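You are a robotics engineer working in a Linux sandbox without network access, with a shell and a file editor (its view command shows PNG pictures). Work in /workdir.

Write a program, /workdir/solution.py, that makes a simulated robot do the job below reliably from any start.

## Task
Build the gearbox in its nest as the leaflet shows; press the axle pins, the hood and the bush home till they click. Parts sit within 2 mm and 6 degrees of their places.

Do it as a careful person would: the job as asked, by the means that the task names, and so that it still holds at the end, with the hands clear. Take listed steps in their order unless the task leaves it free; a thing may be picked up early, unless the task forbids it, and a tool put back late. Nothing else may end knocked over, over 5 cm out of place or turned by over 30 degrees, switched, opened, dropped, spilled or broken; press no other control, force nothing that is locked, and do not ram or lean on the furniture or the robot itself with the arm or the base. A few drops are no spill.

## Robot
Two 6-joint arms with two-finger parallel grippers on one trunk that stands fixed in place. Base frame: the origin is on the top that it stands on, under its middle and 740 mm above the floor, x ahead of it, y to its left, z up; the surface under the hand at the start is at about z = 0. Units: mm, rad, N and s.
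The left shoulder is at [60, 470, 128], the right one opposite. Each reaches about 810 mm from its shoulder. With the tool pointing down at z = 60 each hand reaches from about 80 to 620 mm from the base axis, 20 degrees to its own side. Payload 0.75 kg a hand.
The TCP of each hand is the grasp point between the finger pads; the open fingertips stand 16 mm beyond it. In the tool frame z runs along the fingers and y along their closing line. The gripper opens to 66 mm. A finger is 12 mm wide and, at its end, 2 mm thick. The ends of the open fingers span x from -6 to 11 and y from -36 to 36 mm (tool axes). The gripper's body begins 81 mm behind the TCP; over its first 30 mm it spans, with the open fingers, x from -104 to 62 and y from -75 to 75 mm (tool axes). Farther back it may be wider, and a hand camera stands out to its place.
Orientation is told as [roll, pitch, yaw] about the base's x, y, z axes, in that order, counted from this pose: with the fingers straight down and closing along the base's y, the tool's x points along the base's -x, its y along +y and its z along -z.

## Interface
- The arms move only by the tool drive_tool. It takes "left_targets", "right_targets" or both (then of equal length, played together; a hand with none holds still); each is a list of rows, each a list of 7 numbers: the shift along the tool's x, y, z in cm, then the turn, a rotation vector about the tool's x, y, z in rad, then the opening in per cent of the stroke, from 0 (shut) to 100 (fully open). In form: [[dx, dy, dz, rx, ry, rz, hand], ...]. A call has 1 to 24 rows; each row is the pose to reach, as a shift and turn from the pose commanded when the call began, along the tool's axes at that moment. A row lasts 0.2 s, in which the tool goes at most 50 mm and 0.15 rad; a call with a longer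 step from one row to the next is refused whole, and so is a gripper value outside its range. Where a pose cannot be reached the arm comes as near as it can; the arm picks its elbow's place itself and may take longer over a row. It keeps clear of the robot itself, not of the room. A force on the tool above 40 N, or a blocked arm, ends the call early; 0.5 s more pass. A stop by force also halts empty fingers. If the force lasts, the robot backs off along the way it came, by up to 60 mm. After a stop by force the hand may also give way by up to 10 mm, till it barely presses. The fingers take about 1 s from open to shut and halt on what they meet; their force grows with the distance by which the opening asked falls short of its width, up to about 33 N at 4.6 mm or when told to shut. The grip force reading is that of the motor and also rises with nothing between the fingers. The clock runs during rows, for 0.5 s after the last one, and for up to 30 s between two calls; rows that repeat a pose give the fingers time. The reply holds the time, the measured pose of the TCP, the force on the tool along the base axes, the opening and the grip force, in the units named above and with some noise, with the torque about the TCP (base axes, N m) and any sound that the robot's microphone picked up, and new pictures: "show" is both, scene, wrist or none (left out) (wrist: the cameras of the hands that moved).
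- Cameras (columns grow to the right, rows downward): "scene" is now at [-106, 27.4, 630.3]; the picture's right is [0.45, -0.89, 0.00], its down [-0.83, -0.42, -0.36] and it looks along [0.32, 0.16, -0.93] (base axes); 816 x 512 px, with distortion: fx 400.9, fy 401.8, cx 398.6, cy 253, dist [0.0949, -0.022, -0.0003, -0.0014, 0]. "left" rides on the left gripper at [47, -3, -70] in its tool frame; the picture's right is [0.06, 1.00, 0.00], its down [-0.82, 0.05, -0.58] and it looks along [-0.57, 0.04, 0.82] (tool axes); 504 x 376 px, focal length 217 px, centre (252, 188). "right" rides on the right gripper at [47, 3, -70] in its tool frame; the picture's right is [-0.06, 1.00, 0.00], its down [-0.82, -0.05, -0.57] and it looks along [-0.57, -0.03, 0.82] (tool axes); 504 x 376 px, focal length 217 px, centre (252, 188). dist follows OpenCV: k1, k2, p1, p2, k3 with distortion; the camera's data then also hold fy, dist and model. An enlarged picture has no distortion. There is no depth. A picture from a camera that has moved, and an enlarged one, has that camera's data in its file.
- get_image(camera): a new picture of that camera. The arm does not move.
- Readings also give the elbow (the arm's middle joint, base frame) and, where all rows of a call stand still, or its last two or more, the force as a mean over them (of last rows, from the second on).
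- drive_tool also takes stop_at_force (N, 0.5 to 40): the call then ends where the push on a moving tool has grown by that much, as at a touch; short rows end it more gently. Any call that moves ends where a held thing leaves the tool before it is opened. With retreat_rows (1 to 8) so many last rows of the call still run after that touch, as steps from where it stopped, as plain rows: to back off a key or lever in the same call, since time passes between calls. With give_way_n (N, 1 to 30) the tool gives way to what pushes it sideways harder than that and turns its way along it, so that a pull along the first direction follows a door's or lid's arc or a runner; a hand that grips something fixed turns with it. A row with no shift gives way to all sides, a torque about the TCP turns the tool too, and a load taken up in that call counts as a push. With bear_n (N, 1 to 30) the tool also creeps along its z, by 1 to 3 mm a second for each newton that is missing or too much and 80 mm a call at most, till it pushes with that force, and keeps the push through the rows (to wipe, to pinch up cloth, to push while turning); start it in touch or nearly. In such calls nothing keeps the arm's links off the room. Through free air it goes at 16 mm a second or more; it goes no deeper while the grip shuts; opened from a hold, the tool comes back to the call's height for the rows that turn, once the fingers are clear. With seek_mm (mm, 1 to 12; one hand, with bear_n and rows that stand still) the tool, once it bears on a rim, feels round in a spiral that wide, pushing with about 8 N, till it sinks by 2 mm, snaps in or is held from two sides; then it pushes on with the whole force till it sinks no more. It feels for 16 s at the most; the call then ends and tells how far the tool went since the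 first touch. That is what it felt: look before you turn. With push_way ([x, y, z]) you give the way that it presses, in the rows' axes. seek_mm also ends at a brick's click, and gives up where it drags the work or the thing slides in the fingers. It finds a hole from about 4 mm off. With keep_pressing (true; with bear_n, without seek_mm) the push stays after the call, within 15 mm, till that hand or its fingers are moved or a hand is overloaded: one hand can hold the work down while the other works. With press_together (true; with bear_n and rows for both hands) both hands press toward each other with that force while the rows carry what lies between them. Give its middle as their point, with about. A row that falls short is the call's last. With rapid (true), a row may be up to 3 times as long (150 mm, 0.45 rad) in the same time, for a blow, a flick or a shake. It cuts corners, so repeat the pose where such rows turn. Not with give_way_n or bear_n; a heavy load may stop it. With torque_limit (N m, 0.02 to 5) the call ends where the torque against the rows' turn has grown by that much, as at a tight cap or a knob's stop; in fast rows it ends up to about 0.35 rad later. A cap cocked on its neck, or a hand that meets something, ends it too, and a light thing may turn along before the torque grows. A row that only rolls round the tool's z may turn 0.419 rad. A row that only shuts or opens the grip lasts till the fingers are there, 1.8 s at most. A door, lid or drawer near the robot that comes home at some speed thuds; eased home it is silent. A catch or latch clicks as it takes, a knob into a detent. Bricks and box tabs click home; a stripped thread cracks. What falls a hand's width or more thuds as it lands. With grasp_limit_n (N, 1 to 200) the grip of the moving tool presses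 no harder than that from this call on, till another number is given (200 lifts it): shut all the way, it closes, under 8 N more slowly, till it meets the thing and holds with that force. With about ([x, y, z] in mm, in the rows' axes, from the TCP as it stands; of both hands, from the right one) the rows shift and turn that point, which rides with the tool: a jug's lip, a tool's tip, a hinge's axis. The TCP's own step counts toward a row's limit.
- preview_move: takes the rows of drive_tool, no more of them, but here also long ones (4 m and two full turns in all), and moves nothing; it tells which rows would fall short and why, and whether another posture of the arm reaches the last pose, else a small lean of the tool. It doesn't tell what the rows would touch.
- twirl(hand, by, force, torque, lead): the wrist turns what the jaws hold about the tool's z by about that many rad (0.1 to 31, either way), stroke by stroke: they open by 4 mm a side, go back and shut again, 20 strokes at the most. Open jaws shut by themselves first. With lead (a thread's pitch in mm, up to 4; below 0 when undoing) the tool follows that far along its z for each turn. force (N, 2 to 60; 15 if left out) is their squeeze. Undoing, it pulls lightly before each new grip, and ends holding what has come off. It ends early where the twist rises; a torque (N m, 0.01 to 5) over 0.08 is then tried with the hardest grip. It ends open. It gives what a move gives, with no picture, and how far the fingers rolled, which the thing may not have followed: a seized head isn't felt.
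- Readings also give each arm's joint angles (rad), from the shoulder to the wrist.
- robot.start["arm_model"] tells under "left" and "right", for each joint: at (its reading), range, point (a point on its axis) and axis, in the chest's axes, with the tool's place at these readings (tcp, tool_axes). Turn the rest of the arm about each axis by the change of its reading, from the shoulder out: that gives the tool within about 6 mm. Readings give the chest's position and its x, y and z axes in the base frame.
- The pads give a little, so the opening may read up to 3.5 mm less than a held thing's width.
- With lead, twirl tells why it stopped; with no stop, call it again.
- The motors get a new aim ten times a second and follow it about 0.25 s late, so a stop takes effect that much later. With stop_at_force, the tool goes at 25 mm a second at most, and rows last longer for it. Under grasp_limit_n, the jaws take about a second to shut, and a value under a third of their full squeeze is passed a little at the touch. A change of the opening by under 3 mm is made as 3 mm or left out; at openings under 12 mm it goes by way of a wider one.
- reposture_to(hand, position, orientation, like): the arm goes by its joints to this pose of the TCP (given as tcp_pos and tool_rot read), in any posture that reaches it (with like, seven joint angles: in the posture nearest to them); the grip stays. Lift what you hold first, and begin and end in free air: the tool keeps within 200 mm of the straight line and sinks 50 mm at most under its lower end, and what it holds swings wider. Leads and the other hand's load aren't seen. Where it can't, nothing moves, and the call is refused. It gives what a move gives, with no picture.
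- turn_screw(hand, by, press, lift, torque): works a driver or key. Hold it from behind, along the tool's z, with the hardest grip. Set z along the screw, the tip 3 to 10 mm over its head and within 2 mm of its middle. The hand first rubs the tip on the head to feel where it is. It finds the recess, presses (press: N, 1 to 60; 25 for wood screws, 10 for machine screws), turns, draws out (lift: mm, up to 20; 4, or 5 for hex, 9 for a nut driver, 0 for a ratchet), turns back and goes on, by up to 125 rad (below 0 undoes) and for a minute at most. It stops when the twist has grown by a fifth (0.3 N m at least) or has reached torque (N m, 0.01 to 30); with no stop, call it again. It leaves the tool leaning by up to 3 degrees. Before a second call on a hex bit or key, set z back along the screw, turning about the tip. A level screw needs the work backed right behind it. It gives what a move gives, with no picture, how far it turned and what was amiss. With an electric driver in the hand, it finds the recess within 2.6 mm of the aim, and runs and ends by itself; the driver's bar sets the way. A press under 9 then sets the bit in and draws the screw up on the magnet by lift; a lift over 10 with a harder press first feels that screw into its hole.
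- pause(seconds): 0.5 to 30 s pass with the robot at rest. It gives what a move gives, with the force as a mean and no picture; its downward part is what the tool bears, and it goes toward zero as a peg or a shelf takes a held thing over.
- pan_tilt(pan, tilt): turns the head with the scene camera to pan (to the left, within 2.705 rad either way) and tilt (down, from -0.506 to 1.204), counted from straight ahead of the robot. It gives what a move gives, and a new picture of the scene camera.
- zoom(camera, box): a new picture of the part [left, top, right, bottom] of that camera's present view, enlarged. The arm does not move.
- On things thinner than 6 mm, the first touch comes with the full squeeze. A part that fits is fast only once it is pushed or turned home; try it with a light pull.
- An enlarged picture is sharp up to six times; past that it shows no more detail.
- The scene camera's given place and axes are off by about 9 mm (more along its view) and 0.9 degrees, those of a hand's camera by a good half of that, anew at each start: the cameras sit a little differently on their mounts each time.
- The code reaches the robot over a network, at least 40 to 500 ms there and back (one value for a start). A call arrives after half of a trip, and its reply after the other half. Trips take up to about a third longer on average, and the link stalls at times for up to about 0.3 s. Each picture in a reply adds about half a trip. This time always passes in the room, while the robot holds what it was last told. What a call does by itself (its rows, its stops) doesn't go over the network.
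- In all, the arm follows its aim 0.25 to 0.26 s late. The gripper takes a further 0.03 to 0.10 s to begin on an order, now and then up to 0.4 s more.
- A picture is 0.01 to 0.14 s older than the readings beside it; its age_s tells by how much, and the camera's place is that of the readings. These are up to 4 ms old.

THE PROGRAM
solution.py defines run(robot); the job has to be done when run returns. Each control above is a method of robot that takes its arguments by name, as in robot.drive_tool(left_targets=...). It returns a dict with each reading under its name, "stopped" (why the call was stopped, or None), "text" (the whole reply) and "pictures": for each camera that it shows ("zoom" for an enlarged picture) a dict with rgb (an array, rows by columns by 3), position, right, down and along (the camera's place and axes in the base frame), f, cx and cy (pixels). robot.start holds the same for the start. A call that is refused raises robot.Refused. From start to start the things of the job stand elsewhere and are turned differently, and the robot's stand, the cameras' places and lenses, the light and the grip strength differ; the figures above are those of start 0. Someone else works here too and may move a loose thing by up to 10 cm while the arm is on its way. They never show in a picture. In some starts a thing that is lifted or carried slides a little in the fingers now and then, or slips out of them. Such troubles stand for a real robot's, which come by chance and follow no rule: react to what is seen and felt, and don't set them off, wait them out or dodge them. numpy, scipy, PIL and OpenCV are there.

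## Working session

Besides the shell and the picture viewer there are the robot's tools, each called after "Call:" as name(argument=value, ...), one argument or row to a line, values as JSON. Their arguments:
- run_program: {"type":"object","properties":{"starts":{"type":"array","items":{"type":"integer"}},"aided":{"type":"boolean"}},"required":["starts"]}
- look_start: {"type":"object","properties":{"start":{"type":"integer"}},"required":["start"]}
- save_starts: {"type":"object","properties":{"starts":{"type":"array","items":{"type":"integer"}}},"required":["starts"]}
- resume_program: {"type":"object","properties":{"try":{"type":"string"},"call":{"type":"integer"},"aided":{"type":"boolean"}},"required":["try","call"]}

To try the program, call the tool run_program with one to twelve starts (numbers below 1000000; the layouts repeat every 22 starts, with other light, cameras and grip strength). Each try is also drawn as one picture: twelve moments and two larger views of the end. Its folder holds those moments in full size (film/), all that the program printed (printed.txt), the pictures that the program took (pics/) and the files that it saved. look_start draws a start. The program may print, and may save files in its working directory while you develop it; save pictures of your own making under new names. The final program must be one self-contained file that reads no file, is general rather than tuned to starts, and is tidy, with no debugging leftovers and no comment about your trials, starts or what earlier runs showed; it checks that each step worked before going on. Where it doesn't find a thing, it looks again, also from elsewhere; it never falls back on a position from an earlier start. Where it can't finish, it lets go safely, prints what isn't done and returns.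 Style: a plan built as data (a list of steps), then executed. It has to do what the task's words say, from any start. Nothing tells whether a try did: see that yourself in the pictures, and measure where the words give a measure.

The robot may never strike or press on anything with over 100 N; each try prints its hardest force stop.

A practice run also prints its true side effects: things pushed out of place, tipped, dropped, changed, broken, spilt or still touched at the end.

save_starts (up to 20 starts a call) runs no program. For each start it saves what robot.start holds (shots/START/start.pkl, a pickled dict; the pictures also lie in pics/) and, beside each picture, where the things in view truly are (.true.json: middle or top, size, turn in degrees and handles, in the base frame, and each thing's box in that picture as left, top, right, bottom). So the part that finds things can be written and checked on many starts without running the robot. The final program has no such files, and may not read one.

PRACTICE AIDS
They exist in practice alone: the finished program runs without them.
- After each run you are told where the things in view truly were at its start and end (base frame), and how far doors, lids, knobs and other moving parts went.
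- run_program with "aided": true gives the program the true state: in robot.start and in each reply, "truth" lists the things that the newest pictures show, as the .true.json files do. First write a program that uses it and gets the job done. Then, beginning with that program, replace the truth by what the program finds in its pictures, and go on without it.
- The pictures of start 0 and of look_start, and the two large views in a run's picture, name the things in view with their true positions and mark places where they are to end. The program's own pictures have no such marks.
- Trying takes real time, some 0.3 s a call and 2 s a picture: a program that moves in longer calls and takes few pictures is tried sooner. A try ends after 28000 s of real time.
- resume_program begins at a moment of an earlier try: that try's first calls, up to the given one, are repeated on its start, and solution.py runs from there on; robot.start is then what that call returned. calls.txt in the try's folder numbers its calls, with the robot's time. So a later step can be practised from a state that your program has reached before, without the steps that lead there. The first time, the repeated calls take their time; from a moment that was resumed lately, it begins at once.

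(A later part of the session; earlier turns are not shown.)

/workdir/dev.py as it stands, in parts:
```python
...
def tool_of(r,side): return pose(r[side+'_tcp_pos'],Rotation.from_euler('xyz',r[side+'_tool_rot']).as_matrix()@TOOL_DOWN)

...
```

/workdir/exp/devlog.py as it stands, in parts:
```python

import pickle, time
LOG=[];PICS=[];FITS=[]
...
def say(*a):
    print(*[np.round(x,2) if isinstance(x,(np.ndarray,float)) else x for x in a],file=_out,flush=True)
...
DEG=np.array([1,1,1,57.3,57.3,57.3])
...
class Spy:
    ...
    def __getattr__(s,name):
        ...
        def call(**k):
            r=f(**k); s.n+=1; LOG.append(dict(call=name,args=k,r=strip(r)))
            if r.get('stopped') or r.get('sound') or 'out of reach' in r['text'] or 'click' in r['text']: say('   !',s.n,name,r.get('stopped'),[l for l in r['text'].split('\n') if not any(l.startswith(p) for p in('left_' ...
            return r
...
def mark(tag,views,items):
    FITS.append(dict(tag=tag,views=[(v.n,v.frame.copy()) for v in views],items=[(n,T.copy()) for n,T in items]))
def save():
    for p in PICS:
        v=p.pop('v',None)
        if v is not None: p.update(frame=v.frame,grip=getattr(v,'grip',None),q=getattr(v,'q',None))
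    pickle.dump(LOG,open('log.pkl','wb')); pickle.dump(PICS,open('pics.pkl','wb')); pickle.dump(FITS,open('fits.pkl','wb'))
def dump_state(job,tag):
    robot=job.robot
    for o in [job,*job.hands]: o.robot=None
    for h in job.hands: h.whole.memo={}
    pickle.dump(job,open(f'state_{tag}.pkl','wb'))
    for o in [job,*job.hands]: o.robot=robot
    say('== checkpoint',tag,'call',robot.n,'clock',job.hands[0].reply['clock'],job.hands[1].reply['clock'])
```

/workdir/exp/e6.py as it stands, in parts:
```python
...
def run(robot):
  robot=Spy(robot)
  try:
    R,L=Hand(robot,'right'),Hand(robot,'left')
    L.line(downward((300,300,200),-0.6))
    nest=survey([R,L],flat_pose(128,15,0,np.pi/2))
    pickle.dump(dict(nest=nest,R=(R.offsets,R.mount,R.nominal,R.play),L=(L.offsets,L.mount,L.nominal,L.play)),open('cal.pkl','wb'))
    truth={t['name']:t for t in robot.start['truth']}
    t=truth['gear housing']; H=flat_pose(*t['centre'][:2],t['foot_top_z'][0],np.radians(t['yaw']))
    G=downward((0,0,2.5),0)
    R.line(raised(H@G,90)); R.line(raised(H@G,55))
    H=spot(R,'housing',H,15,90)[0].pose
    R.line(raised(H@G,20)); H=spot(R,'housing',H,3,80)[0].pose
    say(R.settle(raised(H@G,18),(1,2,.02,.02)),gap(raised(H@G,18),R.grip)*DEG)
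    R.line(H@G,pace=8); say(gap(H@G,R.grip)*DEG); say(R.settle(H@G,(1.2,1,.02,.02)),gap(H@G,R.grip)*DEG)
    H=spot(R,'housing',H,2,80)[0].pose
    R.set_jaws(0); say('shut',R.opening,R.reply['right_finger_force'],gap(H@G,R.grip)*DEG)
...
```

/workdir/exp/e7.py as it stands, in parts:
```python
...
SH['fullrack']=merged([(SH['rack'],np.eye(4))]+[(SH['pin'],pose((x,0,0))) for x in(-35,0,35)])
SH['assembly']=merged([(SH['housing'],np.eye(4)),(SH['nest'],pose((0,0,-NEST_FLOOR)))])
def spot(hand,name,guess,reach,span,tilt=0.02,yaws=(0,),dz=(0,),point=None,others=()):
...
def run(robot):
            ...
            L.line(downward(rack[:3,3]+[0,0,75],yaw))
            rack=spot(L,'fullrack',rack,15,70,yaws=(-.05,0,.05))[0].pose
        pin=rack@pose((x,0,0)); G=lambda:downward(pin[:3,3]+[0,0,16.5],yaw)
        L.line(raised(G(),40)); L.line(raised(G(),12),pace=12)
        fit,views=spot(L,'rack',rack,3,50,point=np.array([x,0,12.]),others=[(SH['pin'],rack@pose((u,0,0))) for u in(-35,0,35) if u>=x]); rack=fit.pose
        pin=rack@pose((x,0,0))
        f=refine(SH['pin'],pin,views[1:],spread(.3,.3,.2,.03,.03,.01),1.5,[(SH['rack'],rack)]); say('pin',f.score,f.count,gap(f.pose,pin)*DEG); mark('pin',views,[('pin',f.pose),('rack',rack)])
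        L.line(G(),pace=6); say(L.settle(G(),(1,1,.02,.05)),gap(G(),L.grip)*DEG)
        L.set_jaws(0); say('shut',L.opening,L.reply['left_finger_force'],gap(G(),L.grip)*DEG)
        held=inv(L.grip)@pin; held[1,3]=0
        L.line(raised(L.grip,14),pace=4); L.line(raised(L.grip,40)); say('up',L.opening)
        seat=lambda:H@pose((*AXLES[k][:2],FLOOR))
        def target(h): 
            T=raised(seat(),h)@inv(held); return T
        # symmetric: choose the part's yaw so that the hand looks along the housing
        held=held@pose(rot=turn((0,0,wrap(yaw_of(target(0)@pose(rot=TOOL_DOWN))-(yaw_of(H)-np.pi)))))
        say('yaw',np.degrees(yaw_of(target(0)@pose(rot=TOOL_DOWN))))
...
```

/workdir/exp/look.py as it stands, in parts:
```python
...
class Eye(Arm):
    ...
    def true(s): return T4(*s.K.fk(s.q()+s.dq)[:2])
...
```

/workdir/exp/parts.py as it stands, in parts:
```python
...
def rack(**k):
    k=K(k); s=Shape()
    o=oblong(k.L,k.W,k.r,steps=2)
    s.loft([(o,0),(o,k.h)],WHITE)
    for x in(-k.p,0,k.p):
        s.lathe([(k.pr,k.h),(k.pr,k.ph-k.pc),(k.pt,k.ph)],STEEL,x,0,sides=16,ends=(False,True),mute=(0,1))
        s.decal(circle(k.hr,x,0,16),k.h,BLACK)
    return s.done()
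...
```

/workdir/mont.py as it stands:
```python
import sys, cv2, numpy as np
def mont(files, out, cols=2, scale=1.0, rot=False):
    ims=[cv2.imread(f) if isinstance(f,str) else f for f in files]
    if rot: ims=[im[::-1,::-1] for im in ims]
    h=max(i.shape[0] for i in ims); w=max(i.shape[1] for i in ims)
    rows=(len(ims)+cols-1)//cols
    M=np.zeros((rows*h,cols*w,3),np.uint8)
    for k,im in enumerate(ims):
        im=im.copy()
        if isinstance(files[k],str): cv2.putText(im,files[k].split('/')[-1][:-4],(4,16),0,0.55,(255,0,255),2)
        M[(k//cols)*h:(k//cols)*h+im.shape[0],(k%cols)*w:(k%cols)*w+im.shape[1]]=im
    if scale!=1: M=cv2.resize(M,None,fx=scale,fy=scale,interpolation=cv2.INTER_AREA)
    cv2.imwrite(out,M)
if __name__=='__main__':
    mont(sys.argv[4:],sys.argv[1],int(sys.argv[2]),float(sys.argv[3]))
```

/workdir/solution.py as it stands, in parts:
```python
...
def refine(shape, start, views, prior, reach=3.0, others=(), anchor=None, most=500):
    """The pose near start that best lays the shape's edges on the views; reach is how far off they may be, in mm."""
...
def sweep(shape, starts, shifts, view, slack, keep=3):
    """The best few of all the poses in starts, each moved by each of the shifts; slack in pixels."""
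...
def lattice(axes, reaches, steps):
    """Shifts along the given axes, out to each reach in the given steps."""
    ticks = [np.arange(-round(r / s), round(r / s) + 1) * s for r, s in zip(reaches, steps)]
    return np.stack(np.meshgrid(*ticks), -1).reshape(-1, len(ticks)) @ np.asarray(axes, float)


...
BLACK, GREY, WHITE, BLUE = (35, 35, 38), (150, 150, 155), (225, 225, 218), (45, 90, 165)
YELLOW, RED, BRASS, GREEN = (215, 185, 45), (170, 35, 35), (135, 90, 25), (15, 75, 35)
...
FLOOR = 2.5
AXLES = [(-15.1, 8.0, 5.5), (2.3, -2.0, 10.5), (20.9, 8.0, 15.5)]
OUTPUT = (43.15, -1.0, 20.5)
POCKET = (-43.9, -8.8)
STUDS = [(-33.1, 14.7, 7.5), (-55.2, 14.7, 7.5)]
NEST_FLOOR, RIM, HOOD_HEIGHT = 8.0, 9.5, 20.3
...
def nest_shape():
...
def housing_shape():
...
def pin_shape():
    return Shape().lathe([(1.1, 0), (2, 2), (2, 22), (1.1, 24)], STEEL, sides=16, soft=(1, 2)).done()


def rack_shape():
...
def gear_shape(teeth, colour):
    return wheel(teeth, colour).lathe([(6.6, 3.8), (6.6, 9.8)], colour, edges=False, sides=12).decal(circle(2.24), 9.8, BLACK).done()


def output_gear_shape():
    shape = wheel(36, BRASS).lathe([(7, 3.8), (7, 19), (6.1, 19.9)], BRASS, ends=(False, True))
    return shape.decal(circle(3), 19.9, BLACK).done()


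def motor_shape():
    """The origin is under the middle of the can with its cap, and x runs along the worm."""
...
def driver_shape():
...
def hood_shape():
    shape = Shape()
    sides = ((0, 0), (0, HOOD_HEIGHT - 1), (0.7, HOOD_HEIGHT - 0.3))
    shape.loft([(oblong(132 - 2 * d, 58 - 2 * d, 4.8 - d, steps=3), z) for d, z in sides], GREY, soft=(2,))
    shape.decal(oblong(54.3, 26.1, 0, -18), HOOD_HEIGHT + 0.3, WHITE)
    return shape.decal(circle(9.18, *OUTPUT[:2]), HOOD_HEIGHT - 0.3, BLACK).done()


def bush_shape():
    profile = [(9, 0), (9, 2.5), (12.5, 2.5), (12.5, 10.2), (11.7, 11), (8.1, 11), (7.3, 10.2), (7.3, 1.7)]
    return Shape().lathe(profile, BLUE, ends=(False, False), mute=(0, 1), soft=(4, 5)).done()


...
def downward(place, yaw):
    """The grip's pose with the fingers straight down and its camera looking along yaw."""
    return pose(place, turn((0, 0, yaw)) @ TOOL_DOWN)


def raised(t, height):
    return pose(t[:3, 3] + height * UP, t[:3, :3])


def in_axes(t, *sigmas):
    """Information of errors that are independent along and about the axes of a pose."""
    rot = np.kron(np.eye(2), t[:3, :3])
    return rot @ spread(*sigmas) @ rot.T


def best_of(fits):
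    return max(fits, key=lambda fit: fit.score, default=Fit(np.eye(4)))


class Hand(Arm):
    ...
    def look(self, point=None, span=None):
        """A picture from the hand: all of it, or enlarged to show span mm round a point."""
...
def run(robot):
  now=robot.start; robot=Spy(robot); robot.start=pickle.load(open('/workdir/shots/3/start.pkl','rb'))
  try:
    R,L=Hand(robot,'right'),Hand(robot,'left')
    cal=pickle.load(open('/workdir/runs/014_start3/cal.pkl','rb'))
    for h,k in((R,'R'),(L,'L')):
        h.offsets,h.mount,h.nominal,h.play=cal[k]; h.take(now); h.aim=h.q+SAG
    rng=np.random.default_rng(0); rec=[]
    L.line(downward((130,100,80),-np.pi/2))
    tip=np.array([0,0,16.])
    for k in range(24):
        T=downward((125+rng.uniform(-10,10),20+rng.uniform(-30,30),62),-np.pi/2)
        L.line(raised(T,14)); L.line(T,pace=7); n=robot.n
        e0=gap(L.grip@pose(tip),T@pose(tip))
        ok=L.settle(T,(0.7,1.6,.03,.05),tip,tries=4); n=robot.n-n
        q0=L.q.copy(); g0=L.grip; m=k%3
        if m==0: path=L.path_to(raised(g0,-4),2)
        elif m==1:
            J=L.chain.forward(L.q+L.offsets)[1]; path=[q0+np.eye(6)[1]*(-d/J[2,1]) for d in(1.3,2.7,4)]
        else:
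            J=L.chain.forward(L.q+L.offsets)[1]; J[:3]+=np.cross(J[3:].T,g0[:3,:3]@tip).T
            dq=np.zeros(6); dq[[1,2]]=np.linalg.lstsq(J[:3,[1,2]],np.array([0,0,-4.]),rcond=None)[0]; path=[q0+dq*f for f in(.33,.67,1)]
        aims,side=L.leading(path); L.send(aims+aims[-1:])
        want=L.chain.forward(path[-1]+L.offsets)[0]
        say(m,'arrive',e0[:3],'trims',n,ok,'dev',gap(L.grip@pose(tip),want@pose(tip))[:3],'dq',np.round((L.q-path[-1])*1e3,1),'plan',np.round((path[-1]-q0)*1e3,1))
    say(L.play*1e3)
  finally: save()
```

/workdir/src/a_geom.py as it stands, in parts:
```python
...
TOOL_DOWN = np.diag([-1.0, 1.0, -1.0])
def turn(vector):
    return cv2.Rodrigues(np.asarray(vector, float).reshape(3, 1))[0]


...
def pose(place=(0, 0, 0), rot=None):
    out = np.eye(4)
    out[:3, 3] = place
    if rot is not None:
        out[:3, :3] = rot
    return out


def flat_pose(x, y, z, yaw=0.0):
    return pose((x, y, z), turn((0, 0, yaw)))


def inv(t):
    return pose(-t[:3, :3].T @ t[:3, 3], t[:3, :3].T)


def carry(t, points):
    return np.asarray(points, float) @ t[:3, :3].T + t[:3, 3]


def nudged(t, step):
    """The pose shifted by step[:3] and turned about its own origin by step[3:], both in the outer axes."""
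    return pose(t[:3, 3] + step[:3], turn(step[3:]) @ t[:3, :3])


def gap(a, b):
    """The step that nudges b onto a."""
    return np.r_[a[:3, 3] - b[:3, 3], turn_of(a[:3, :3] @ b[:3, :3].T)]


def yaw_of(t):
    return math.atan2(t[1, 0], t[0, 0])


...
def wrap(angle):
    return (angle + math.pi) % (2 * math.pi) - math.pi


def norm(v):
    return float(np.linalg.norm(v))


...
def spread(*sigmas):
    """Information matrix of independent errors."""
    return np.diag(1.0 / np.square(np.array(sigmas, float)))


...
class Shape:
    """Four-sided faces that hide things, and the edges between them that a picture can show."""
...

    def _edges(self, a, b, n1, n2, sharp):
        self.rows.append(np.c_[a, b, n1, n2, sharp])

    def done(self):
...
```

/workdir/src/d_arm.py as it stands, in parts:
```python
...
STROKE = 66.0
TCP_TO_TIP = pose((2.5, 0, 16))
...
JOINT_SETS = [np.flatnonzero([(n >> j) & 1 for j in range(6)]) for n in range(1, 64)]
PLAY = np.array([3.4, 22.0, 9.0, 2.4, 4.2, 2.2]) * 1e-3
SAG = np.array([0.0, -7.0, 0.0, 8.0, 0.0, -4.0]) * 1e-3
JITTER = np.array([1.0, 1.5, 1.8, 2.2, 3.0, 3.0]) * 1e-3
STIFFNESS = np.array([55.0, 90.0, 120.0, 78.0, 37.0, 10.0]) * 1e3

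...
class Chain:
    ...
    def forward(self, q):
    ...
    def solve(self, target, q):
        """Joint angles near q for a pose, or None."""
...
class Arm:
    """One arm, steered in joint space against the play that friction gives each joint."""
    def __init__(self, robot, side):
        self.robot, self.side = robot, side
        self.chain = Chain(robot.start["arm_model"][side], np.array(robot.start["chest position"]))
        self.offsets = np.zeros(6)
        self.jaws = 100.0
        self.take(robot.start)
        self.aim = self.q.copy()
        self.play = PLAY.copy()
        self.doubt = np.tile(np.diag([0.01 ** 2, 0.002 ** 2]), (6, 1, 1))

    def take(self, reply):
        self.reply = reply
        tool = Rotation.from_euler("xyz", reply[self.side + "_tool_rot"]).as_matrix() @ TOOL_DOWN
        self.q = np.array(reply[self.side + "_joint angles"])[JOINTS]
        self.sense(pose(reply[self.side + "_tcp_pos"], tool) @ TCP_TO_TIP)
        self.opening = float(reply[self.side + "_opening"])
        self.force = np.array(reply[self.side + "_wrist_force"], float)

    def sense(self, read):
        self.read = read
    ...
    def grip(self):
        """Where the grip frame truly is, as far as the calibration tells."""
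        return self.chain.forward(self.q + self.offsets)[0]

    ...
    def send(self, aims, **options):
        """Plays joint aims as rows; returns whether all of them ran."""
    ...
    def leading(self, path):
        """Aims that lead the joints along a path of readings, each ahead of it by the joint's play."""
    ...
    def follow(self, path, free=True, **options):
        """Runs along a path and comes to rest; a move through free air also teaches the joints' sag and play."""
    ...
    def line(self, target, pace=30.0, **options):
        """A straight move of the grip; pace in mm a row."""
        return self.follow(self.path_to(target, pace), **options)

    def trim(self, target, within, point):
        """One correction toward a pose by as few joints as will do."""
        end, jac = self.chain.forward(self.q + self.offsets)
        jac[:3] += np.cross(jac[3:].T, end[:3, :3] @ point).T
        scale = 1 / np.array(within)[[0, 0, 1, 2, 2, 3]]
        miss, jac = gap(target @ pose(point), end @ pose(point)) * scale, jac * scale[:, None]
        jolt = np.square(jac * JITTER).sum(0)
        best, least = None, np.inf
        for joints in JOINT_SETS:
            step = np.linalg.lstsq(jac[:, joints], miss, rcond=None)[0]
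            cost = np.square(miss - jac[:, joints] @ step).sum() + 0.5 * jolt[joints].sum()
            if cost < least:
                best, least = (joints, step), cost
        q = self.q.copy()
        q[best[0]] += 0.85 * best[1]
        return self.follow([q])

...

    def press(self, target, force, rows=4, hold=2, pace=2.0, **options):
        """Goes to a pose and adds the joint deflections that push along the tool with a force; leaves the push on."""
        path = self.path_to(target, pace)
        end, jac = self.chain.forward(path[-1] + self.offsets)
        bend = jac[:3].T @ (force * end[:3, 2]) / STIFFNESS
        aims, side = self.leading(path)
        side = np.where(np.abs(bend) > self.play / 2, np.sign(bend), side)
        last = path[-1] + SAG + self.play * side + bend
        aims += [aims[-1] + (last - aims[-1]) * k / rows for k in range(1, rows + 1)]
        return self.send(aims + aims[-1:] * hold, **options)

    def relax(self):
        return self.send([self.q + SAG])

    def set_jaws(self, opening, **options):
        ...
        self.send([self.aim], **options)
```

```bash
cd /workdir && sort -s -k1,1 runs/016_start3/out.txt | cut -c1-200
```

```text
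0 arrive [ 0.06 -0.69 -2.06] trims 1 True dev [ 0.03 -0.27 -4.35] dq [-0.2 12.  -4.6  0.5  0.7 -1.6] plan [ -0.    4.4   6.8  -0.  -11.2   0. ]
0 arrive [ 0.4   0.18 -0.12] trims 0 True dev [-0.34  1.75 -0.82] dq [ 0.4  0.3  2.5 -0.6  3.9  1.8] plan [  0.    4.9   6.6   0.  -11.4  -0. ]
0 arrive [ 1.58  0.3  -1.97] trims 4 True dev [-0.38  1.11 -0.56] dq [-0.1  3.2 -3.4  1.1  8.4 -0.8] plan [ -0.    4.    7.1  -0.  -11.1   0. ]
0 arrive [ 0.41 -0.82 -0.28] trims 3 True dev [-0.42  2.14 -2.06] dq [ 0.1 -2.4 11.3  0.4 -6.  -0. ] plan [  0.    4.5   6.8   0.  -11.3  -0. ]
0 arrive [-0.36  0.73 -0.27] trims 3 True dev [ 0.28 -0.92 -2.04] dq [-0.8  3.9  0.7  1.  -6.6 -1.2] plan [  0.    4.5   6.8   0.  -11.2  -0. ]
0 arrive [ 0.64 -0.36  0.  ] trims 2 True dev [-0.32  1.88 -1.27] dq [-0.4 -1.6  7.1  1.1 -1.4 -1.3] plan [ -0.    4.5   6.7  -0.  -11.2   0. ]
0 arrive [-0.08  1.03 -1.75] trims 1 True dev [-0.48  2.15 -1.92] dq [ 0.5  0.5  6.2 -0.4  0.   1.4] plan [  0.    5.    6.5   0.  -11.6  -0. ]
0 arrive [-0.3   0.32  0.42] trims 0 True dev [-0.2  -0.57 -2.41] dq [-0.3  8.4 -5.4  1.9  2.2 -1. ] plan [ -0.    4.4   6.8  -0.  -11.2   0. ]
1 arrive [ 1.19 -1.15 -0.92] trims 4 True dev [-0.02 -0.45  0.21] dq [-0.5 -0.5  0.   1.5 -1.8  0.8] plan [0.  8.3 0.  0.  0.  0. ]
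1 arrive [-0.27  2.82 -1.29] trims 1 True dev [ 0.03  0.06 -1.04] dq [-0.5  2.5 -0.2  0.8 -0.4 -1. ] plan [0.  9.3 0.  0.  0.  0. ]
1 arrive [ 1.73  1.53 -0.36] trims 3 True dev [-0.24 -0.45  0.04] dq [ 0.8 -2.2  3.5 -0.3 -5.8  0.2] plan [0.  8.4 0.  0.  0.  0. ]
1 arrive [ 0.57 -0.01 -2.31] trims 4 True dev [ 0.42 -0.43 -0.74] dq [-1.2  5.5 -6.6  0.9  5.1 -2. ] plan [0.  8.4 0.  0.  0.  0. ]
1 arrive [0.08 1.64 0.61] trims 3 True dev [-0.31  0.11  0.05] dq [ 0.9 -3.8  5.6 -0.5 -6.3  0.4] plan [0.  9.3 0.  0.  0.  0. ]
1 arrive [-0.91  2.18 -0.94] trims 2 True dev [-0.07  0.3  -1.03] dq [-0.4  2.6 -0.4  0.9  0.9 -0.7] plan [0.  9.1 0.  0.  0.  0. ]
1 arrive [ 0.31  0.28 -1.9 ] trims 1 True dev [ 0.17 -0.02 -2.88] dq [ 0.1  7.4 -2.  -1.  -0.2  1.4] plan [0.  8.6 0.  0.  0.  0. ]
1 arrive [-1.32 -1.33 -0.37] trims 4 False dev [-0.1  -0.3  -0.13] dq [ 0.8 -0.1  0.5 -0.9 -2.   1.9] plan [0.  9.2 0.  0.  0.  0. ]
2 arrive [-0.62  0.71 -0.27] trims 4 False dev [ 0.25 -1.81  1.56] dq [-0.8 -0.6 -4.7  1.9 -0.6 -1.7] plan [ 0.  10.9 -2.6  0.   0.   0. ]
2 arrive [-0.76 -0.97 -4.72] trims 4 False dev [ 0.2  -2.2   0.88] dq [ 0.2  0.9 -4.7  0.1 -3.4 -0.2] plan [ 0.   9.8 -2.5  0.   0.   0. ]
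2 arrive [ 1.38 -0.1  -0.97] trims 2 True dev [ 0.22 -1.29  1.5 ] dq [-0.3 -1.  -3.7  0.6  0.1 -0.6] plan [ 0.  10.4 -2.6  0.   0.   0. ]
2 arrive [ 3.3   0.41 -0.71] trims 2 True dev [ 0.14 -1.7   1.06] dq [-0.7 -0.  -3.9  2.  -1.7 -1.7] plan [ 0.  10.6 -2.6  0.   0.   0. ]
2 arrive [-0.55  1.03  0.27] trims 2 True dev [ 0.29 -1.8   1.04] dq [ 0.8  1.3 -5.9 -1.7  0.3  1.5] plan [ 0.  10.6 -2.6  0.   0.   0. ]
2 arrive [ 0.53 -0.93 -1.21] trims 2 True dev [ 0.33 -1.53 -0.17] dq [ 0.   3.3 -4.9 -0.6 -1.   0.1] plan [ 0.  10.1 -2.5  0.   0.   0. ]
2 arrive [-0.3  -1.38 -1.79] trims 2 True dev [ 0.47 -1.75 -0.25] dq [ 0.3  4.  -5.8 -1.6 -1.   0.7] plan [ 0.  10.1 -2.5  0.   0.   0. ]
2 arrive [ 0.44  0.58 -0.33] trims 4 True dev [-0.06 -0.43 -0.16] dq [ 0.4 -0.7  1.7 -0.4 -4.   0.1] plan [ 0.  10.6 -2.6  0.   0.   0. ]
[ 2.56 19.6   9.25  1.19  2.2   2.28]
```

```bash
cd /workdir && cat > /tmp/a.py <<'E'
from dev import *
st=pickle.load(open('shots/3/start.pkl','rb'))
class Rb: start=st
A=Arm(Rb,'left')
L=pickle.load(open('runs/014_start3/log.pkl','rb'))+pickle.load(open('runs/015_start3/log.pkl','rb'))
cmd=tool_of(st,'left'); rec=[]
for i,l in enumerate(L):
    r=l['r']
    if l['call']!='drive_tool' or 'left_targets' not in l['args']: continue
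    row=np.array(l['args']['left_targets'][-1]); cmd=cmd@pose(row[:3]*10,turn(row[3:6]))
    A.take(r)
    if r['stopped'] or 'out of reach' in r['text']: break
    aim=A.chain.solve(cmd@TCP_TO_TIP,A.q)
    end,J=A.chain.forward(A.q); J=J.copy(); J[:3]+=np.cross(J[3:].T,end[:3,:3]@-TCP_TO_TIP[:3,3]).T
    tau=-J.T@np.r_[r['left_wrist_force'],np.array(r['left_torque'])*1e3]
    rec.append((aim-A.q,tau))
    if i>=70+25: print(i-69,np.round((aim-A.q)*1e3,1),np.round(tau/1e3,2),np.round(J[2],0))
D=np.array([r[0] for r in rec]);T=np.array([r[1] for r in rec])
for j in range(6):
    print(j,np.polyfit(D[:,j],T[:,j]/1e3,1),np.corrcoef(D[:,j],T[:,j])[0,1])
E
./r /tmp/a.py
```

```text
26 [-1.4 -9.3  0.3 14.3  3.1 -8.6] [0.09 0.05 0.74 0.08 0.58 0.03] [  -0. -474. -293.   17.  -18.   -0.]
27 [-3.8 -9.2 -0.2 15.3  0.8 -9.7] [-0.12 -0.24 -0.38  0.08 -0.28  0.05] [  -0. -474. -293.   19.  -18.   -0.]
28 [-2.  -8.1  0.  11.3 -1.6 -3.9] [0.06 0.65 1.85 0.02 0.89 0.04] [  -0. -474. -293.   20.  -18.   -0.]
29 [-1.3 -8.9  0.5 13.5  0.2 -4.5] [-0.57 -0.17  0.49 -0.13  0.33  0.05] [  -0. -474. -293.   20.  -18.   -0.]
30 [-2.6 26.3 11.6  9.5 -3.2 -5.4] [-0.69  7.09  5.58 -0.5   0.91  0.05] [  -0. -473. -291.   21.  -19.   -0.]
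32 [-0.5 51.2 18.7  8.8  3.1 -4.1] [-0.28 10.74  8.22 -0.4   1.33  0.09] [  -0. -473. -290.   22.  -18.   -0.]
33 [ 3.4 68.8 27.3 15.1  7.5 -9.6] [ 0.69 16.03 11.66 -0.21  1.66  0.18] [  -0. -470. -284.   21.  -15.   -0.]
0 [-1.65 -0.09] -0.017960498573684022
1 [186.79   0.82] 0.915661434212778
2 [327.86   0.94] 0.866627277784629
3 [ 6.35 -0.09] 0.21834494176957212
4 [64.98  0.24] 0.28972933908003357
5 [0.18 0.03] 0.02124040652321368
```

```bash
cd /workdir && cat > /tmp/a.py <<'E'
from dev import *
st=pickle.load(open('shots/3/start.pkl','rb'))
class Rb: start=st
def recs(runs,side):
    A=Arm(Rb,side)
    L=sum([pickle.load(open(f'runs/{r}_start3/log.pkl','rb')) for r in runs],[])
    cmd=tool_of(st,side); rec=[]
    for i,l in enumerate(L):
        r=l['r']
        if l['call']!='drive_tool' or side+'_targets' not in l['args']: continue
        row=np.array(l['args'][side+'_targets'][-1]); cmd=cmd@pose(row[:3]*10,turn(row[3:6]))
        A.take(r)
        if r['stopped'] or 'out of reach' in r['text']: break
        aim=A.chain.solve(cmd@TCP_TO_TIP,A.q)
        end,J=A.chain.forward(A.q); J=J.copy(); J[:3]+=np.cross(J[3:].T,end[:3,:3]@-TCP_TO_TIP[:3,3]).T
        tau=-J.T@np.r_[r[side+'_wrist_force'],np.array(r[side+'_torque'])*1e3]
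        rec.append((i,aim-A.q,tau/1e3,J,A.q))
    return rec
if __name__=='__main__':
  R=[r for r in recs(('014','016'),'left') if r[0]>72]
  R2=[r for r in recs(('014','015'),'left') if r[0]>=84]
  for RR in (R,R+R2):
    X=np.concatenate([np.c_[r[3][:3]*r[2],np.eye(3)] for r in RR]); y=np.concatenate([r[3][:3]@r[1] for r in RR])
    c=np.linalg.lstsq(X,y,rcond=None)[0]; print('k',1/c[:6],c[6:],'res',(y-X@c).reshape(-1,3).std(0),y.reshape(-1,3).std(0))
    print('tau std',np.std([r[2] for r in RR],0),np.mean([r[2] for r in RR],0))
  for r in R[:40]: print(np.round(r[1]*1e3,1),np.round(r[2],2))
E
./r /tmp/a.py
```

```text
k [19225.71    84.    -126.35   146.43    47.04     0.02] [-1.35 -1.02  1.77] res [0.8  1.67 1.67] [0.77 1.21 3.74]
tau std [0.29 0.95 1.92 0.13 1.05 0.02] [-0.02 -0.31 -0.28  0.05 -0.1   0.01]
k [ 911.94  130.92 -267.21 1195.17   80.66    0.01] [-1.64 -0.78  2.2 ] res [1.   2.05 2.38] [0.92 2.1  5.9 ]
tau std [0.3  1.97 2.28 0.14 1.04 0.03] [-0.03 -0.03 -0.04  0.04 -0.04  0.01]
[-2.3 -4.1 -9.4 13.2  0.8 -6.4] [ 0.39 -1.57 -2.57  0.3  -1.19 -0.01]
[-2.4  6.2  8.1 11.7 -3.1 -4.9] [-0.07  1.95  1.81 -0.13  0.35  0.03]
[ -5.1 -13.9   7.2  13.7  -3.5  -7.7] [-0.11  0.85  2.53 -0.08  1.48  0.03]
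[ -2.6 -17.6   9.7  13.9  -6.8  -6.9] [-0.2   0.34  1.52 -0.03  0.97  0.02]
[ -1.3 -11.6   0.7  13.5  -3.3  -6.8] [-0.12 -1.77 -3.1   0.15 -1.46 -0.02]
[  0.3 -12.2   2.6  10.5  -2.    1.7] [-0.13  1.26  3.65 -0.21  2.12  0.  ]
[  0.2 -12.    0.   13.1   0.3   2.6] [0.3  1.01 2.83 0.01 1.64 0.02]
[ -1.1 -12.4   2.6  15.4  -2.4   1.5] [ 0.   -0.44  0.64  0.02  0.73  0.03]
[-0.3  8.   2.5 11.9 -1.  -2.8] [-0.52  0.92  0.02 -0.2  -0.59 -0.02]
[ 0.1 -9.9 -1.7 12.9  3.3 -4.9] [ 0.17 -0.6  -0.66  0.18 -0.06  0.01]
[-0.6 -8.8 -4.  12.5  1.9 -6.1] [-0.05 -0.28  1.14  0.02  0.78  0.02]
[-0.1 -7.9 -4.5  9.5  6.2 -4.1] [ 0.05  0.21  2.17 -0.02  1.31  0.03]
[-1.9 -8.8 -2.5 13.4  1.  -6. ] [-0.29 -0.55 -0.59  0.   -0.06  0.02]
[-1.7 -8.3 -3.4 12.5 -0.3 -7.2] [-0.05 -0.44  0.43  0.04  0.55 -0.01]
[-0.9 -6.3 -4.9 12.9  2.1 -4.6] [-0.16 -1.32 -2.93  0.16 -1.3   0.02]
[ -0.2  12.6 -10.5  11.    3.9  -3.4] [ 0.1  -1.2  -4.11  0.38 -2.46  0.03]
[-5.4 -5.7 -0.5 15.2  0.3 -9.9] [-0.11 -0.14  0.81 -0.01  0.61  0.04]
[-1.6 -8.3 -0.7 11.7 -0.3 -4. ] [-0.18 -0.14  0.64 -0.24  0.35 -0.03]
[-2.8 12.4  7.5 13.7 -5.1 -7.9] [-0.02  1.86  1.74 -0.12  0.26 -0.  ]
[-3.7 -4.5 -0.6 12.2 -0.6 -7.2] [0.21 1.02 2.74 0.01 1.33 0.03]
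[-1.8 -3.7 -9.3 12.1  0.  -5.2] [-0.22 -1.3  -1.47  0.1  -0.55  0.07]
[-2.2 -3.1 -2.5 11.5  1.1 -9. ] [-0.22 -0.54 -0.24 -0.03  0.01  0.  ]
[-1.4 13.4 -3.7 11.7  1.1 -5.9] [-0.28  0.23 -1.74 -0.09 -1.24 -0.01]
[-1.4 -2.9 -1.8 11.  -5.9 -3.7] [ 0.04 -1.99 -3.72  0.29 -1.87 -0.03]
[ -4.  -14.4   0.4  13.2   0.6  -5.8] [-0.11 -0.25 -0.14  0.05  0.03  0.02]
[ -2.4 -13.5  -0.7  14.2  -2.3  -6.7] [0.56 0.05 1.19 0.11 0.91 0.03]
[ -2.6 -14.8  -0.   10.1  -1.9  -3.6] [-0.32  0.03  0.91 -0.1   0.53 -0.02]
[-3.  -7.  -0.7 12.2 -1.2 -7.2] [ 0.    0.72  1.98 -0.    1.07 -0.  ]
[-2.7 -7.7 -7.7 14.7 -2.  -9.8] [-0.19 -1.7  -2.99 -0.02 -1.44 -0.01]
[ -2.8  10.4 -10.1  11.2   2.1  -6.5] [-0.24 -1.26 -4.22  0.18 -2.75 -0.01]
[ -5.1  -7.   -4.2   8.9   1.1 -10.5] [-0.34 -1.36 -2.03  0.04 -0.83  0.01]
[ -2.3 -14.   -1.4  13.3  -2.  -11.8] [-0.05 -1.9  -3.02  0.12 -1.37 -0.01]
[ -4.7 -13.4   4.3  11.5  -2.   -6.4] [-0.17 -0.87 -0.54  0.02  0.09  0.01]
[ -1.8 -16.1   7.8  11.1  -4.8  -4.3] [-0.2   0.77  2.64 -0.14  1.57  0.02]
[-1.6 -9.8 -1.9 10.5  0.7 -6.1] [0.59 0.52 2.05 0.21 1.25 0.01]
[ -2.3 -11.8   4.5  13.4  -3.7  -7.6] [ 0.37 -0.57 -1.11  0.27 -0.46  0.04]
[ -2.2   5.6  16.7  10.2 -11.8  -7.2] [ 0.2   2.06  2.08 -0.08  0.52  0.02]
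[ -3.8 -11.4   2.1  10.6   2.3  -8.9] [-0.1   0.09  1.17 -0.05  0.91 -0.01]
[ -0.7 -10.7  -0.3  14.1  -1.4  -7.4] [0.26 0.13 2.1  0.04 1.54 0.01]
[-1.5 -9.1 -1.7 13.5 -1.8 -9.2] [ 0.39 -0.56 -0.39  0.13  0.09 -0.  ]
```

```bash
cd /workdir && python3 - <<'E'
import re
p='src/d_arm.py'; s=open(p).read()
s=s.replace("JITTER = np.array([1.0, 1.5, 1.8, 2.2, 3.0, 3.0]) * 1e-3","JITTER = np.array([1.0, 2.0, 4.0, 2.2, 3.0, 3.0]) * 1e-3")
s=s.replace("STIFFNESS = np.array([55.0, 90.0, 120.0, 78.0, 37.0, 10.0]) * 1e3","STIFFNESS = np.array([90.0, 150.0, 200.0, 130.0, 60.0, 20.0]) * 1e3")
s=s.replace("""        self.jaws = 100.0
""","""        self.jaws = 100.0
        self.clicks = 0
""")
s=s.replace("""        self.force = np.array(reply[self.side + "_wrist_force"], float)
""","""        self.force = np.array(reply[self.side + "_wrist_force"], float)
        self.clicks += any(sound in str(reply.get("heard")) for sound in ("snap", "click"))
""")
a=s.index("    def trim(self"); b=s.index("    def press(self")
s=s[:a]+'''    def levers(self, point):
        """How a point that rides with the grip moves with each joint."""
        end, jac = self.chain.forward(self.q + self.offsets)
        jac[:3] += np.cross(jac[3:].T, end[:3, :3] @ point).T
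        return jac

    def miss(self, target, point, above=0.0):
        """The step onto the shoulder's arc through a pose, so high above that pose; with its change by joint."""
        jac, shear = self.levers(point), np.eye(6)
        shear[:2, 2] = -jac[:2, 1] / jac[2, 1]
        return shear @ gap(target @ pose(point), self.grip @ pose(point)) + above * np.eye(6)[2], shear @ jac

    def trim(self, miss, jac, within):
        """One correction by as few joints as will do."""
        scale = 1 / np.array(within)[[0, 0, 1, 2, 2, 3]]
        miss, jac = miss * scale, jac * scale[:, None]
        jolt = np.square(jac * JITTER).sum(0)
        best, least = None, np.inf
        for joints in JOINT_SETS:
            step = np.linalg.lstsq(jac[:, joints], miss, rcond=None)[0]
            cost = np.square(miss - jac[:, joints] @ step).sum() + 0.5 * jolt[joints].sum()
            if cost < least:
                best, least = (joints, step), cost
        q = self.q.copy()
        q[best[0]] += 0.85 * best[1]
        return self.follow([q])

    def settle(self, target, within, point=np.zeros(3), above=0.0, tries=6):
        """Trims till a point that rides with the grip is within (across, upward, tilt, yaw) of its place."""
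        for left in range(tries, -1, -1):
            miss, jac = self.miss(target, point, above)
            note("      settle", miss * DEG)  #dev
            if all(np.array([norm(miss[:2]), abs(miss[2]), norm(miss[3:5]), abs(miss[5])]) < within):
                return True
            if not left or not self.trim(miss, jac, within):
                return False

    def sink(self, depth):
        """Goes down by the shoulder alone, which strays least; what is in the way is only touched lightly."""
        step = -depth / self.levers(np.zeros(3))[2, 1] * np.eye(6)[1]
        rows = int(abs(depth) / 2.5) + 1
        aims = self.leading([self.q + step * k / rows for k in range(1, rows + 1)])[0]
        return self.send(aims + aims[-1:])

    def wiggle(self, radius):
        """Circles sideways about the present aim, by the base and the wrist's pitch."""
        jac, aims = self.levers(np.zeros(3)), []
        swing = radius / np.linalg.norm(jac[:2, [0, 4]], axis=0) + PLAY[[0, 4]]
        for a in np.arange(12) * math.pi / 6:
            aims.append(self.aim.copy())
            aims[-1][[0, 4]] += swing * [math.sin(a), math.sin(3 * a)]
        return self.send(aims + [self.aim])

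'''+s[b:]
open(p,'w').write(s)
p='src/a_geom.py'; s=open(p).read()
s=s.replace('''    def _edges(self, a, b, n1, n2, sharp):''','''    def add(self, other, place):
        self.quads.append(carry(place, other.quads))
        self.colours += list(other.colours)
        rot = place[:3, :3].T
        self._edges(carry(place, other.a), carry(place, other.b), other.n1 @ rot, other.n2 @ rot, other.sharp)
        return self

    def _edges(self, a, b, n1, n2, sharp):''')
open(p,'w').write(s)
E
cat > src/f_parts.py <<'E'


# ---------------------------------------------------------------- the parts and their seats


class Part:
    """A part, how it is held and where it goes; poses of seats are in the housing's frame.

    hold is the height of the fingertips on the part and width the opening that it gives. symmetry is how many
    turns of the part look alike (0 for a plain round one), and entry how high above its seat it can first touch.
    """

    def __init__(self, name, shape, seat, hold, width, symmetry, entry, click=False):
        self.name, self.shape, self.seat, self.hold, self.width = name, shape, pose(seat), hold, width
        self.symmetry, self.entry, self.click = symmetry, entry, click
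        self.round = symmetry not in (1, 2)
        self.pose = None
        self.seated = False


def make_parts():
    parts = [
        Part("housing", housing_shape(), (0, 0, 0), 2.5, 57.8, 1, 5.9),
        Part("motor", motor_shape(), (*POCKET, FLOOR), 7.5, 20.0, 1, 5.6),
        Part("driver board", driver_shape(), np.mean(STUDS, 0), 5.0, 12.1, 2, 5.1),
        Part("output gear", output_gear_shape(), OUTPUT, 9.0, 14.0, 36, 8.4),
        Part("hood", hood_shape(), (0, 0, RIM), 8.0, 58.0, 1, 14.8, click=True),
        Part("bush", bush_shape(), (*OUTPUT[:2], RIM + HOOD_HEIGHT - 2.5), 4.5, 25.0, 0, 13.1, click=True),
    ]
    gears = [("white gear", 26, WHITE), ("yellow gear", 28, YELLOW), ("red gear", 30, RED)]
    for k, ((x, y, z), (name, teeth, colour)) in enumerate(zip(AXLES, gears)):
        parts.append(Part("pin %d" % (k + 1), pin_shape(), (x, y, FLOOR), 15.5, 4.0, 0, z - FLOOR, click=True))
        parts.append(Part(name, gear_shape(teeth, colour), (x, y, z), 4.8, 13.0, teeth, FLOOR + 24 - z))
    return {part.name: part for part in parts}
E
cat > build <<'E'
#!/bin/bash
cd /workdir; cat src/*.py "$@" > solution.py; python3 -m py_compile solution.py
E
cat > exp/e9.py <<'E'
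note=say
def facing(t): return yaw_of(t@pose(rot=TOOL_DOWN))
class Job:
    def __init__(self,robot):
        self.robot=robot; self.hands=[Hand(robot,'right'),Hand(robot,'left')]; self.parts=make_parts()
    def assembly(self):
        sh=Shape().add(nest_shape(),pose((0,0,-NEST_FLOOR)))
        for p in self.parts.values():
            if p.seated: sh.add(p.shape,p.seat)
        return sh.done()
    def spot(self,hand,shape,guess,reach,span,prior,yaws=(0,),point=None,others=(),name=''):
        view=hand.look(); views=[view]
        scale=view.f/norm(guess[:3,3]-view.frame[:3,3])
        if reach>3:
            slack=max(2,min(5,reach*scale/8)); st=slack/scale*0.6
            c=sweep(shape,[nudged(guess,np.r_[0,0,0,0,0,a]) for a in yaws],lattice(np.eye(3)[:2],(reach,reach),(st,st)),view,slack,4)
            fit=best_of(refine(shape,T,views,prior,max(2,2*slack/scale),others) for T in c)
        else: fit=refine(shape,guess,views,prior,reach,others)
        views.append(hand.look(carry(fit.pose,shape.middle if point is None else point),span))
        fit=refine(shape,fit.pose,views,prior,1.5,others,anchor=guess)
        say('  spot',name,fit.score,fit.count,gap(fit.pose,guess)*DEG,'pic',views[-1].n); mark('spot',views,[(name,fit.pose)])
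        return fit,views
    def teeth(self,part,where,views,prior,others=()):
        turns=np.arange(4)*np.pi/2/part.symmetry if part.symmetry>2 else [0]
        return best_of(refine(part.shape,where@flat_pose(0,0,0,a),views,prior,1.5,others) for a in turns)
    def pick(self,hand,part,yaw):
        say('PICK',part.name,hand.side,self.robot.n)
        G=lambda:downward(carry(part.pose,(0,0,part.hold)),yaw if part.round else yaw_of(part.pose)+yaw)
        hand.jaws=min(100,(part.width+14)/STROKE*100)
        top=part.shape.high[2]-part.hold; span=min(80,2*part.shape.radius+20)
        hand.line(raised(hand.grip,max(0,80-hand.grip[2,3])));hand.line(raised(G(),70)); hand.line(raised(G(),top+25))
        prior=spread(20,20,1.5,.02,.02,.2)
        if part.name.startswith('pin'):
            rest=[(p.shape,p.pose) for p in self.parts.values() if p.name.startswith('pin') and not p.seated]
            slots={'pin 1':-35,'pin 2':0,'pin 3':35}
            sh=Shape().add(rack_shape(),np.eye(4))
            for n,x in slots.items():
                if not self.parts[n].seated: sh.add(pin_shape(),pose((x,0,0)))
            self.rack=self.spot(hand,sh.done(),self.rack,12,70,prior,(-.05,0,.05),np.array([slots[part.name],0,10.]),name='rack')[0].pose
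            part.pose=self.rack@pose((slots[part.name],0,0))
        else:
            fit,views=self.spot(hand,part.shape,part.pose,12,span,prior,np.arange(3)*2*np.pi/3/part.symmetry if part.symmetry>2 else(0,),name=part.name)
            part.pose=self.teeth(part,fit.pose,views,prior).pose
        hand.line(raised(G(),min(top,10)+4),pace=12)
        if not part.name.startswith('pin'): part.pose=self.spot(hand,part.shape,part.pose,2,span,prior,name=part.name)[0].pose
        hand.settle(raised(G(),min(top,10)+3),(1.5,2.5,.03,.03)); hand.line(raised(G(),1),pace=5)
        hand.settle(G(),(1.0,0.9,.03,.03))
        hand.set_jaws(0); say('  shut',hand.opening,hand.reply[hand.side+'_finger_force'],gap(G(),hand.grip)*DEG)
        self.held=inv(hand.grip)@part.pose; self.held[1,3]=0
        hand.line(raised(hand.grip,12),pace=4); hand.line(raised(hand.grip,75-hand.grip[2,3])); say('  up',hand.opening)
    def refit(self,hand,part,asm,first):
        g=hand.grip; span=min(90,max(45,2*part.shape.radius+15))
        views=[hand.look(),hand.look(carry(g@self.held,part.shape.middle*[1,1,0]),span)]; g=views[-1].grip
        views[0].frame=views[0].frame
        prior=in_axes(g,1.5,.4,.5,.015,.06,.1 if part.round else .015)
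        f=self.teeth(part,g@self.held,views,prior) if first else refine(part.shape,g@self.held,views,prior,1.5)
        say('  held',f.score,f.count,gap(inv(g)@f.pose,self.held)*DEG,'pic',views[-1].n); self.held=inv(g)@f.pose
        a=refine(asm,self.H,views,spread(1,1,.4,.004,.004,.01),2,[(part.shape,f.pose)])
        say('  asm',a.score,a.count,gap(a.pose,self.H)*DEG); mark('held',views,[(part.name,f.pose),('assembly',a.pose)])
        return a.pose
    def place(self,hand,part,bias=(0,0)):
        say('PLACE',part.name,hand.side,self.robot.n)
        asm=self.assembly(); H=self.H; want=yaw_of(H)+(0 if hand.side=='right' else np.pi)
        seat=part.seat
        if part.symmetry!=1:
            a=wrap(want-facing(H@seat@inv(self.held))); 
            seat=seat@flat_pose(0,0,0,a if part.round else np.pi*round(a/np.pi))
        T=lambda h=0:nudged(H@seat,np.r_[bias,h,0,0,0])@inv(self.held)
        hand.line(raised(T(),max(part.entry+25,85-T()[2,3]))); hand.line(T(part.entry+8),pace=15)
        H=self.refit(hand,part,asm,True)
        within=(0.6,1.6,.025,.05 if part.round else .012)
        for attempt in range(3):
            hand.settle(T(part.entry),(1,)+within[1:],self.held[:3,3],3.5)
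            H=self.refit(hand,part,asm,False)
            hand.settle(T(part.entry),within,self.held[:3,3],3.5)
            left=lambda:gap(hand.grip@self.held,H@seat)
            hand.sink(left()[2]-part.entry+min(part.entry+1,4.5)); say('  sunk',left()*DEG,'entry',part.entry,hand.force)
            for r in (1.0,2.0):
                if left()[2]<part.entry-1.8: break
                hand.wiggle(r); say('  wiggled',left()*DEG,hand.force)
            if left()[2]<part.entry-1.8: break
            hand.look(carry(H@seat,(0,0,part.entry)),45)
            hand.sink(-5); say('  lifted',left()*DEG)
        bias=(0,0)
        hand.press(T(),1); say('  down',left()*DEG,hand.force,hand.clicks)
        for r in (1.0,2.0):
            if left()[2]<1.0: break
            hand.wiggle(r); say('  wiggled',left()*DEG,hand.force)
        hand.look(carry(H@seat,part.shape.middle),60)
        if part.click:
            for F in(6,12,18,25):
                if hand.clicks>self.clicks or left()[2]<-2: break
                hand.press(hand.grip,F); say('  press',F,left()*DEG,hand.force,hand.clicks)
        self.clicks=hand.clicks
        hand.relax(); hand.set_jaws(min(66,part.width+(8 if part.click else 4))); 
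        hand.line(raised(hand.grip,part.shape.high[2]-part.hold+4),pace=6); hand.line(raised(hand.grip,25))
        fit,views=self.spot(hand,part.shape,H@seat,2,min(90,2*part.shape.radius+25),spread(2,2,2,.05,.05,.1),others=[(asm,H)],name=part.name)
        part.seated=True; part.seat=seat
def from_truth(job,truth):
    names={'gear housing':'housing','worm motor':'motor','motor driver board':'driver board','gearbox hood':'hood','output bush':'bush'}
    for t in truth:
        n=names.get(t['name'],t['name']); T=flat_pose(*t['centre'][:2],t['foot_top_z'][0],np.radians(t['yaw']))
        if n=='motor': T=T@pose((-8.3,0,0))
        if n in job.parts: job.parts[n].pose=T
        if n=='gear parts board':
            job.rack=T@pose((-35,35,5))
            for k in range(3): job.parts['pin %d'%(k+1)].pose=job.rack@pose((35*k-35,0,0))
def run(robot):
  now=robot.start; robot=Spy(robot); robot.start=pickle.load(open('/workdir/shots/3/start.pkl','rb'))
  try:
    job=Job(robot); R,L=job.hands; job.clicks=0
    cal=pickle.load(open('/workdir/runs/014_start3/cal.pkl','rb'))
    for h,k in((R,'R'),(L,'L')):
        h.offsets,h.mount,h.nominal,h.play=cal[k]; h.take(now); h.aim=h.q+SAG
    job.H=raised(cal['nest'],NEST_FLOOR); job.parts['housing'].seated=True
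    from_truth(job,json.load(open('/workdir/shots/3/pics/000_scene.true.json')))
    P=job.parts
    last=None
    for name,hand,yaw in [('pin 1',L,-1.57),('pin 2',L,-1.57),('pin 3',L,-1.57),('motor',R,0),('driver board',R,0),('white gear',L,-1.57),('yellow gear',L,-1.57),('red gear',L,-1.57),('output gear',R,1.3),('hood',L,np.pi),('bush',R,0.7)]:
        if last is not None and last is not hand:
            s=1 if last is R else -1; last.line(downward((300,-s*300,200),s*0.6))
        last=hand; job.clicks=hand.clicks
        if name=='hood': hand.line(downward((130,200,90),-1.57))
        job.pick(hand,P[name],yaw)
        if name=='hood': hand.line(downward((130,200,90),-1.57))
        job.place(hand,P[name]); dump_state(job,name.replace(' ',''))
    R.line(downward((300,-300,200),0.6))
  finally: save()
E
sed -i 's/^import pickle, time/import pickle, time, json/' exp/devlog.py
python3 - <<'E'
p='/workdir/exp/devlog.py'; s=open(p).read()
a=s.index("            if r.get('stopped')"); b=s.index("            return r")
s=s[:a]+"""            if r.get('stopped') or r.get('heard') or 'out of reach' in r['text']: say('   !',s.n,name,str(r.get('stopped'))[:110],r.get('heard'),[l[:150] for l in r['text'].split('\\n') if 'out of reach' in l])
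"""+s[b:]
open(p,'w').write(s)
E
python3 -c "
import json;d=json.load(open('/workdir/shots/3/pics/000_scene.true.json'));print(type(d),[(t['name'],t['centre'],t['size']) for t in d])"
./build exp/devlog.py exp/e9.py
```

```text
Traceback (most recent call last):
  File "<string>", line 2, in <module>
    import json;d=json.load(open('/workdir/shots/3/pics/000_scene.true.json'));print(type(d),[(t['name'],t['centre'],t['size']) for t in d])
                                                                                               ~^^^^^^^^
TypeError: string indices must be integers, not 'str'
```

Call:
resume_program(
  try="014_start3",
  call=70,
  aided=true,
)

```text
start 3: the program crashed; ended at 95 s after 0 calls; force stops 0; side effects: none; picture: runs/017_start3/film.png
truly, at the start (base frame, mm): gear housing middle [64.0, -153.0, 20.0], turned -16.0 degrees; white gear middle [179.0, 237.0, 18.0], turned 89.0 degrees; yellow gear middle [180.0, 297.0, 18.0], turned 89.0 degrees; red gear middle [179.0, 177.0, 18.0], turned 89.0 degrees; output gear middle [235.0, 41.0, 10.0], turned -130.0 degrees; worm motor middle [265.0, -186.0, 8.0], turned -15.0 degrees; motor driver board middle [179.0, -360.0, 7.0], turned 15.0 degrees; gearbox hood middle [-48.0, 186.0, 10.0], turned 37.0 degrees; output bush middle [306.0, -284.0, 6.0], turned -47.0 degrees; gear parts board middle [134.0, 237.0, 9.0], turned 89.0 degrees; housing parts board middle [100.0, -220.0, 6.0], turned 85.0 degrees
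truly, at the end (base frame, mm): gear housing middle [130.0, 20.0, 23.0], turned 90.0 degrees; white gear middle [179.0, 237.0, 18.0], turned 89.0 degrees; yellow gear middle [180.0, 297.0, 18.0], turned 89.0 degrees; red gear middle [179.0, 177.0, 18.0], turned 89.0 degrees; output gear middle [235.0, 41.0, 10.0], turned -130.0 degrees; worm motor middle [265.0, -186.0, 8.0], turned -15.0 degrees; motor driver board middle [179.0, -360.0, 7.0], turned 15.0 degrees; gearbox hood middle [-48.0, 186.0, 10.0], turned 37.0 degrees; output bush middle [306.0, -284.0, 6.0], turned -47.0 degrees; gear parts board middle [134.0, 237.0, 9.0], turned 89.0 degrees; housing parts board middle [100.0, -220.0, 6.0], turned 85.0 degrees
Traceback (most recent call last):
  File "solution.py", line 1029, in run
    from_truth(job,json.load(open('/workdir/shots/3/pics/000_scene.true.json')))
    ~~~~~~~~~~^^^^^^^^^^^^^^^^^^^^^^^^^^^^^^^^^^^^^^^^^^^^^^^^^^^^^^^^^^^^^^^^^^
  File "solution.py", line 1015, in from_truth
    n=names.get(t['name'],t['name']); T=flat_pose(*t['centre'][:2],t['foot_top_z'][0],np.radians(t['yaw']))
                ~^^^^^^^^
TypeError: string indices must be integers, not 'str'
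```

```bash
cd /workdir; grep -v settle runs/017_start3/out.txt | cut -c1-170; tail -5 runs/017_start3/printed.txt
```

```text
    ~~~~~~~~~~^^^^^^^^^^^^^^^^^^^^^^^^^^^^^^^^^^^^^^^^^^^^^^^^^^^^^^^^^^^^^^^^^^
  File "solution.py", line 1015, in from_truth
    n=names.get(t['name'],t['name']); T=flat_pose(*t['centre'][:2],t['foot_top_z'][0],np.radians(t['yaw']))
                ~^^^^^^^^
TypeError: string indices must be integers, not 'str'
```

```bash
cd /workdir && sed -i "s/000_scene.true.json')))/000_scene.true.json'))['things'])/; s/pose((-8.3,0,0))/pose((-9,0,0))/" exp/e9.py && ./build exp/devlog.py exp/e9.py
```

```text
(no output)
```

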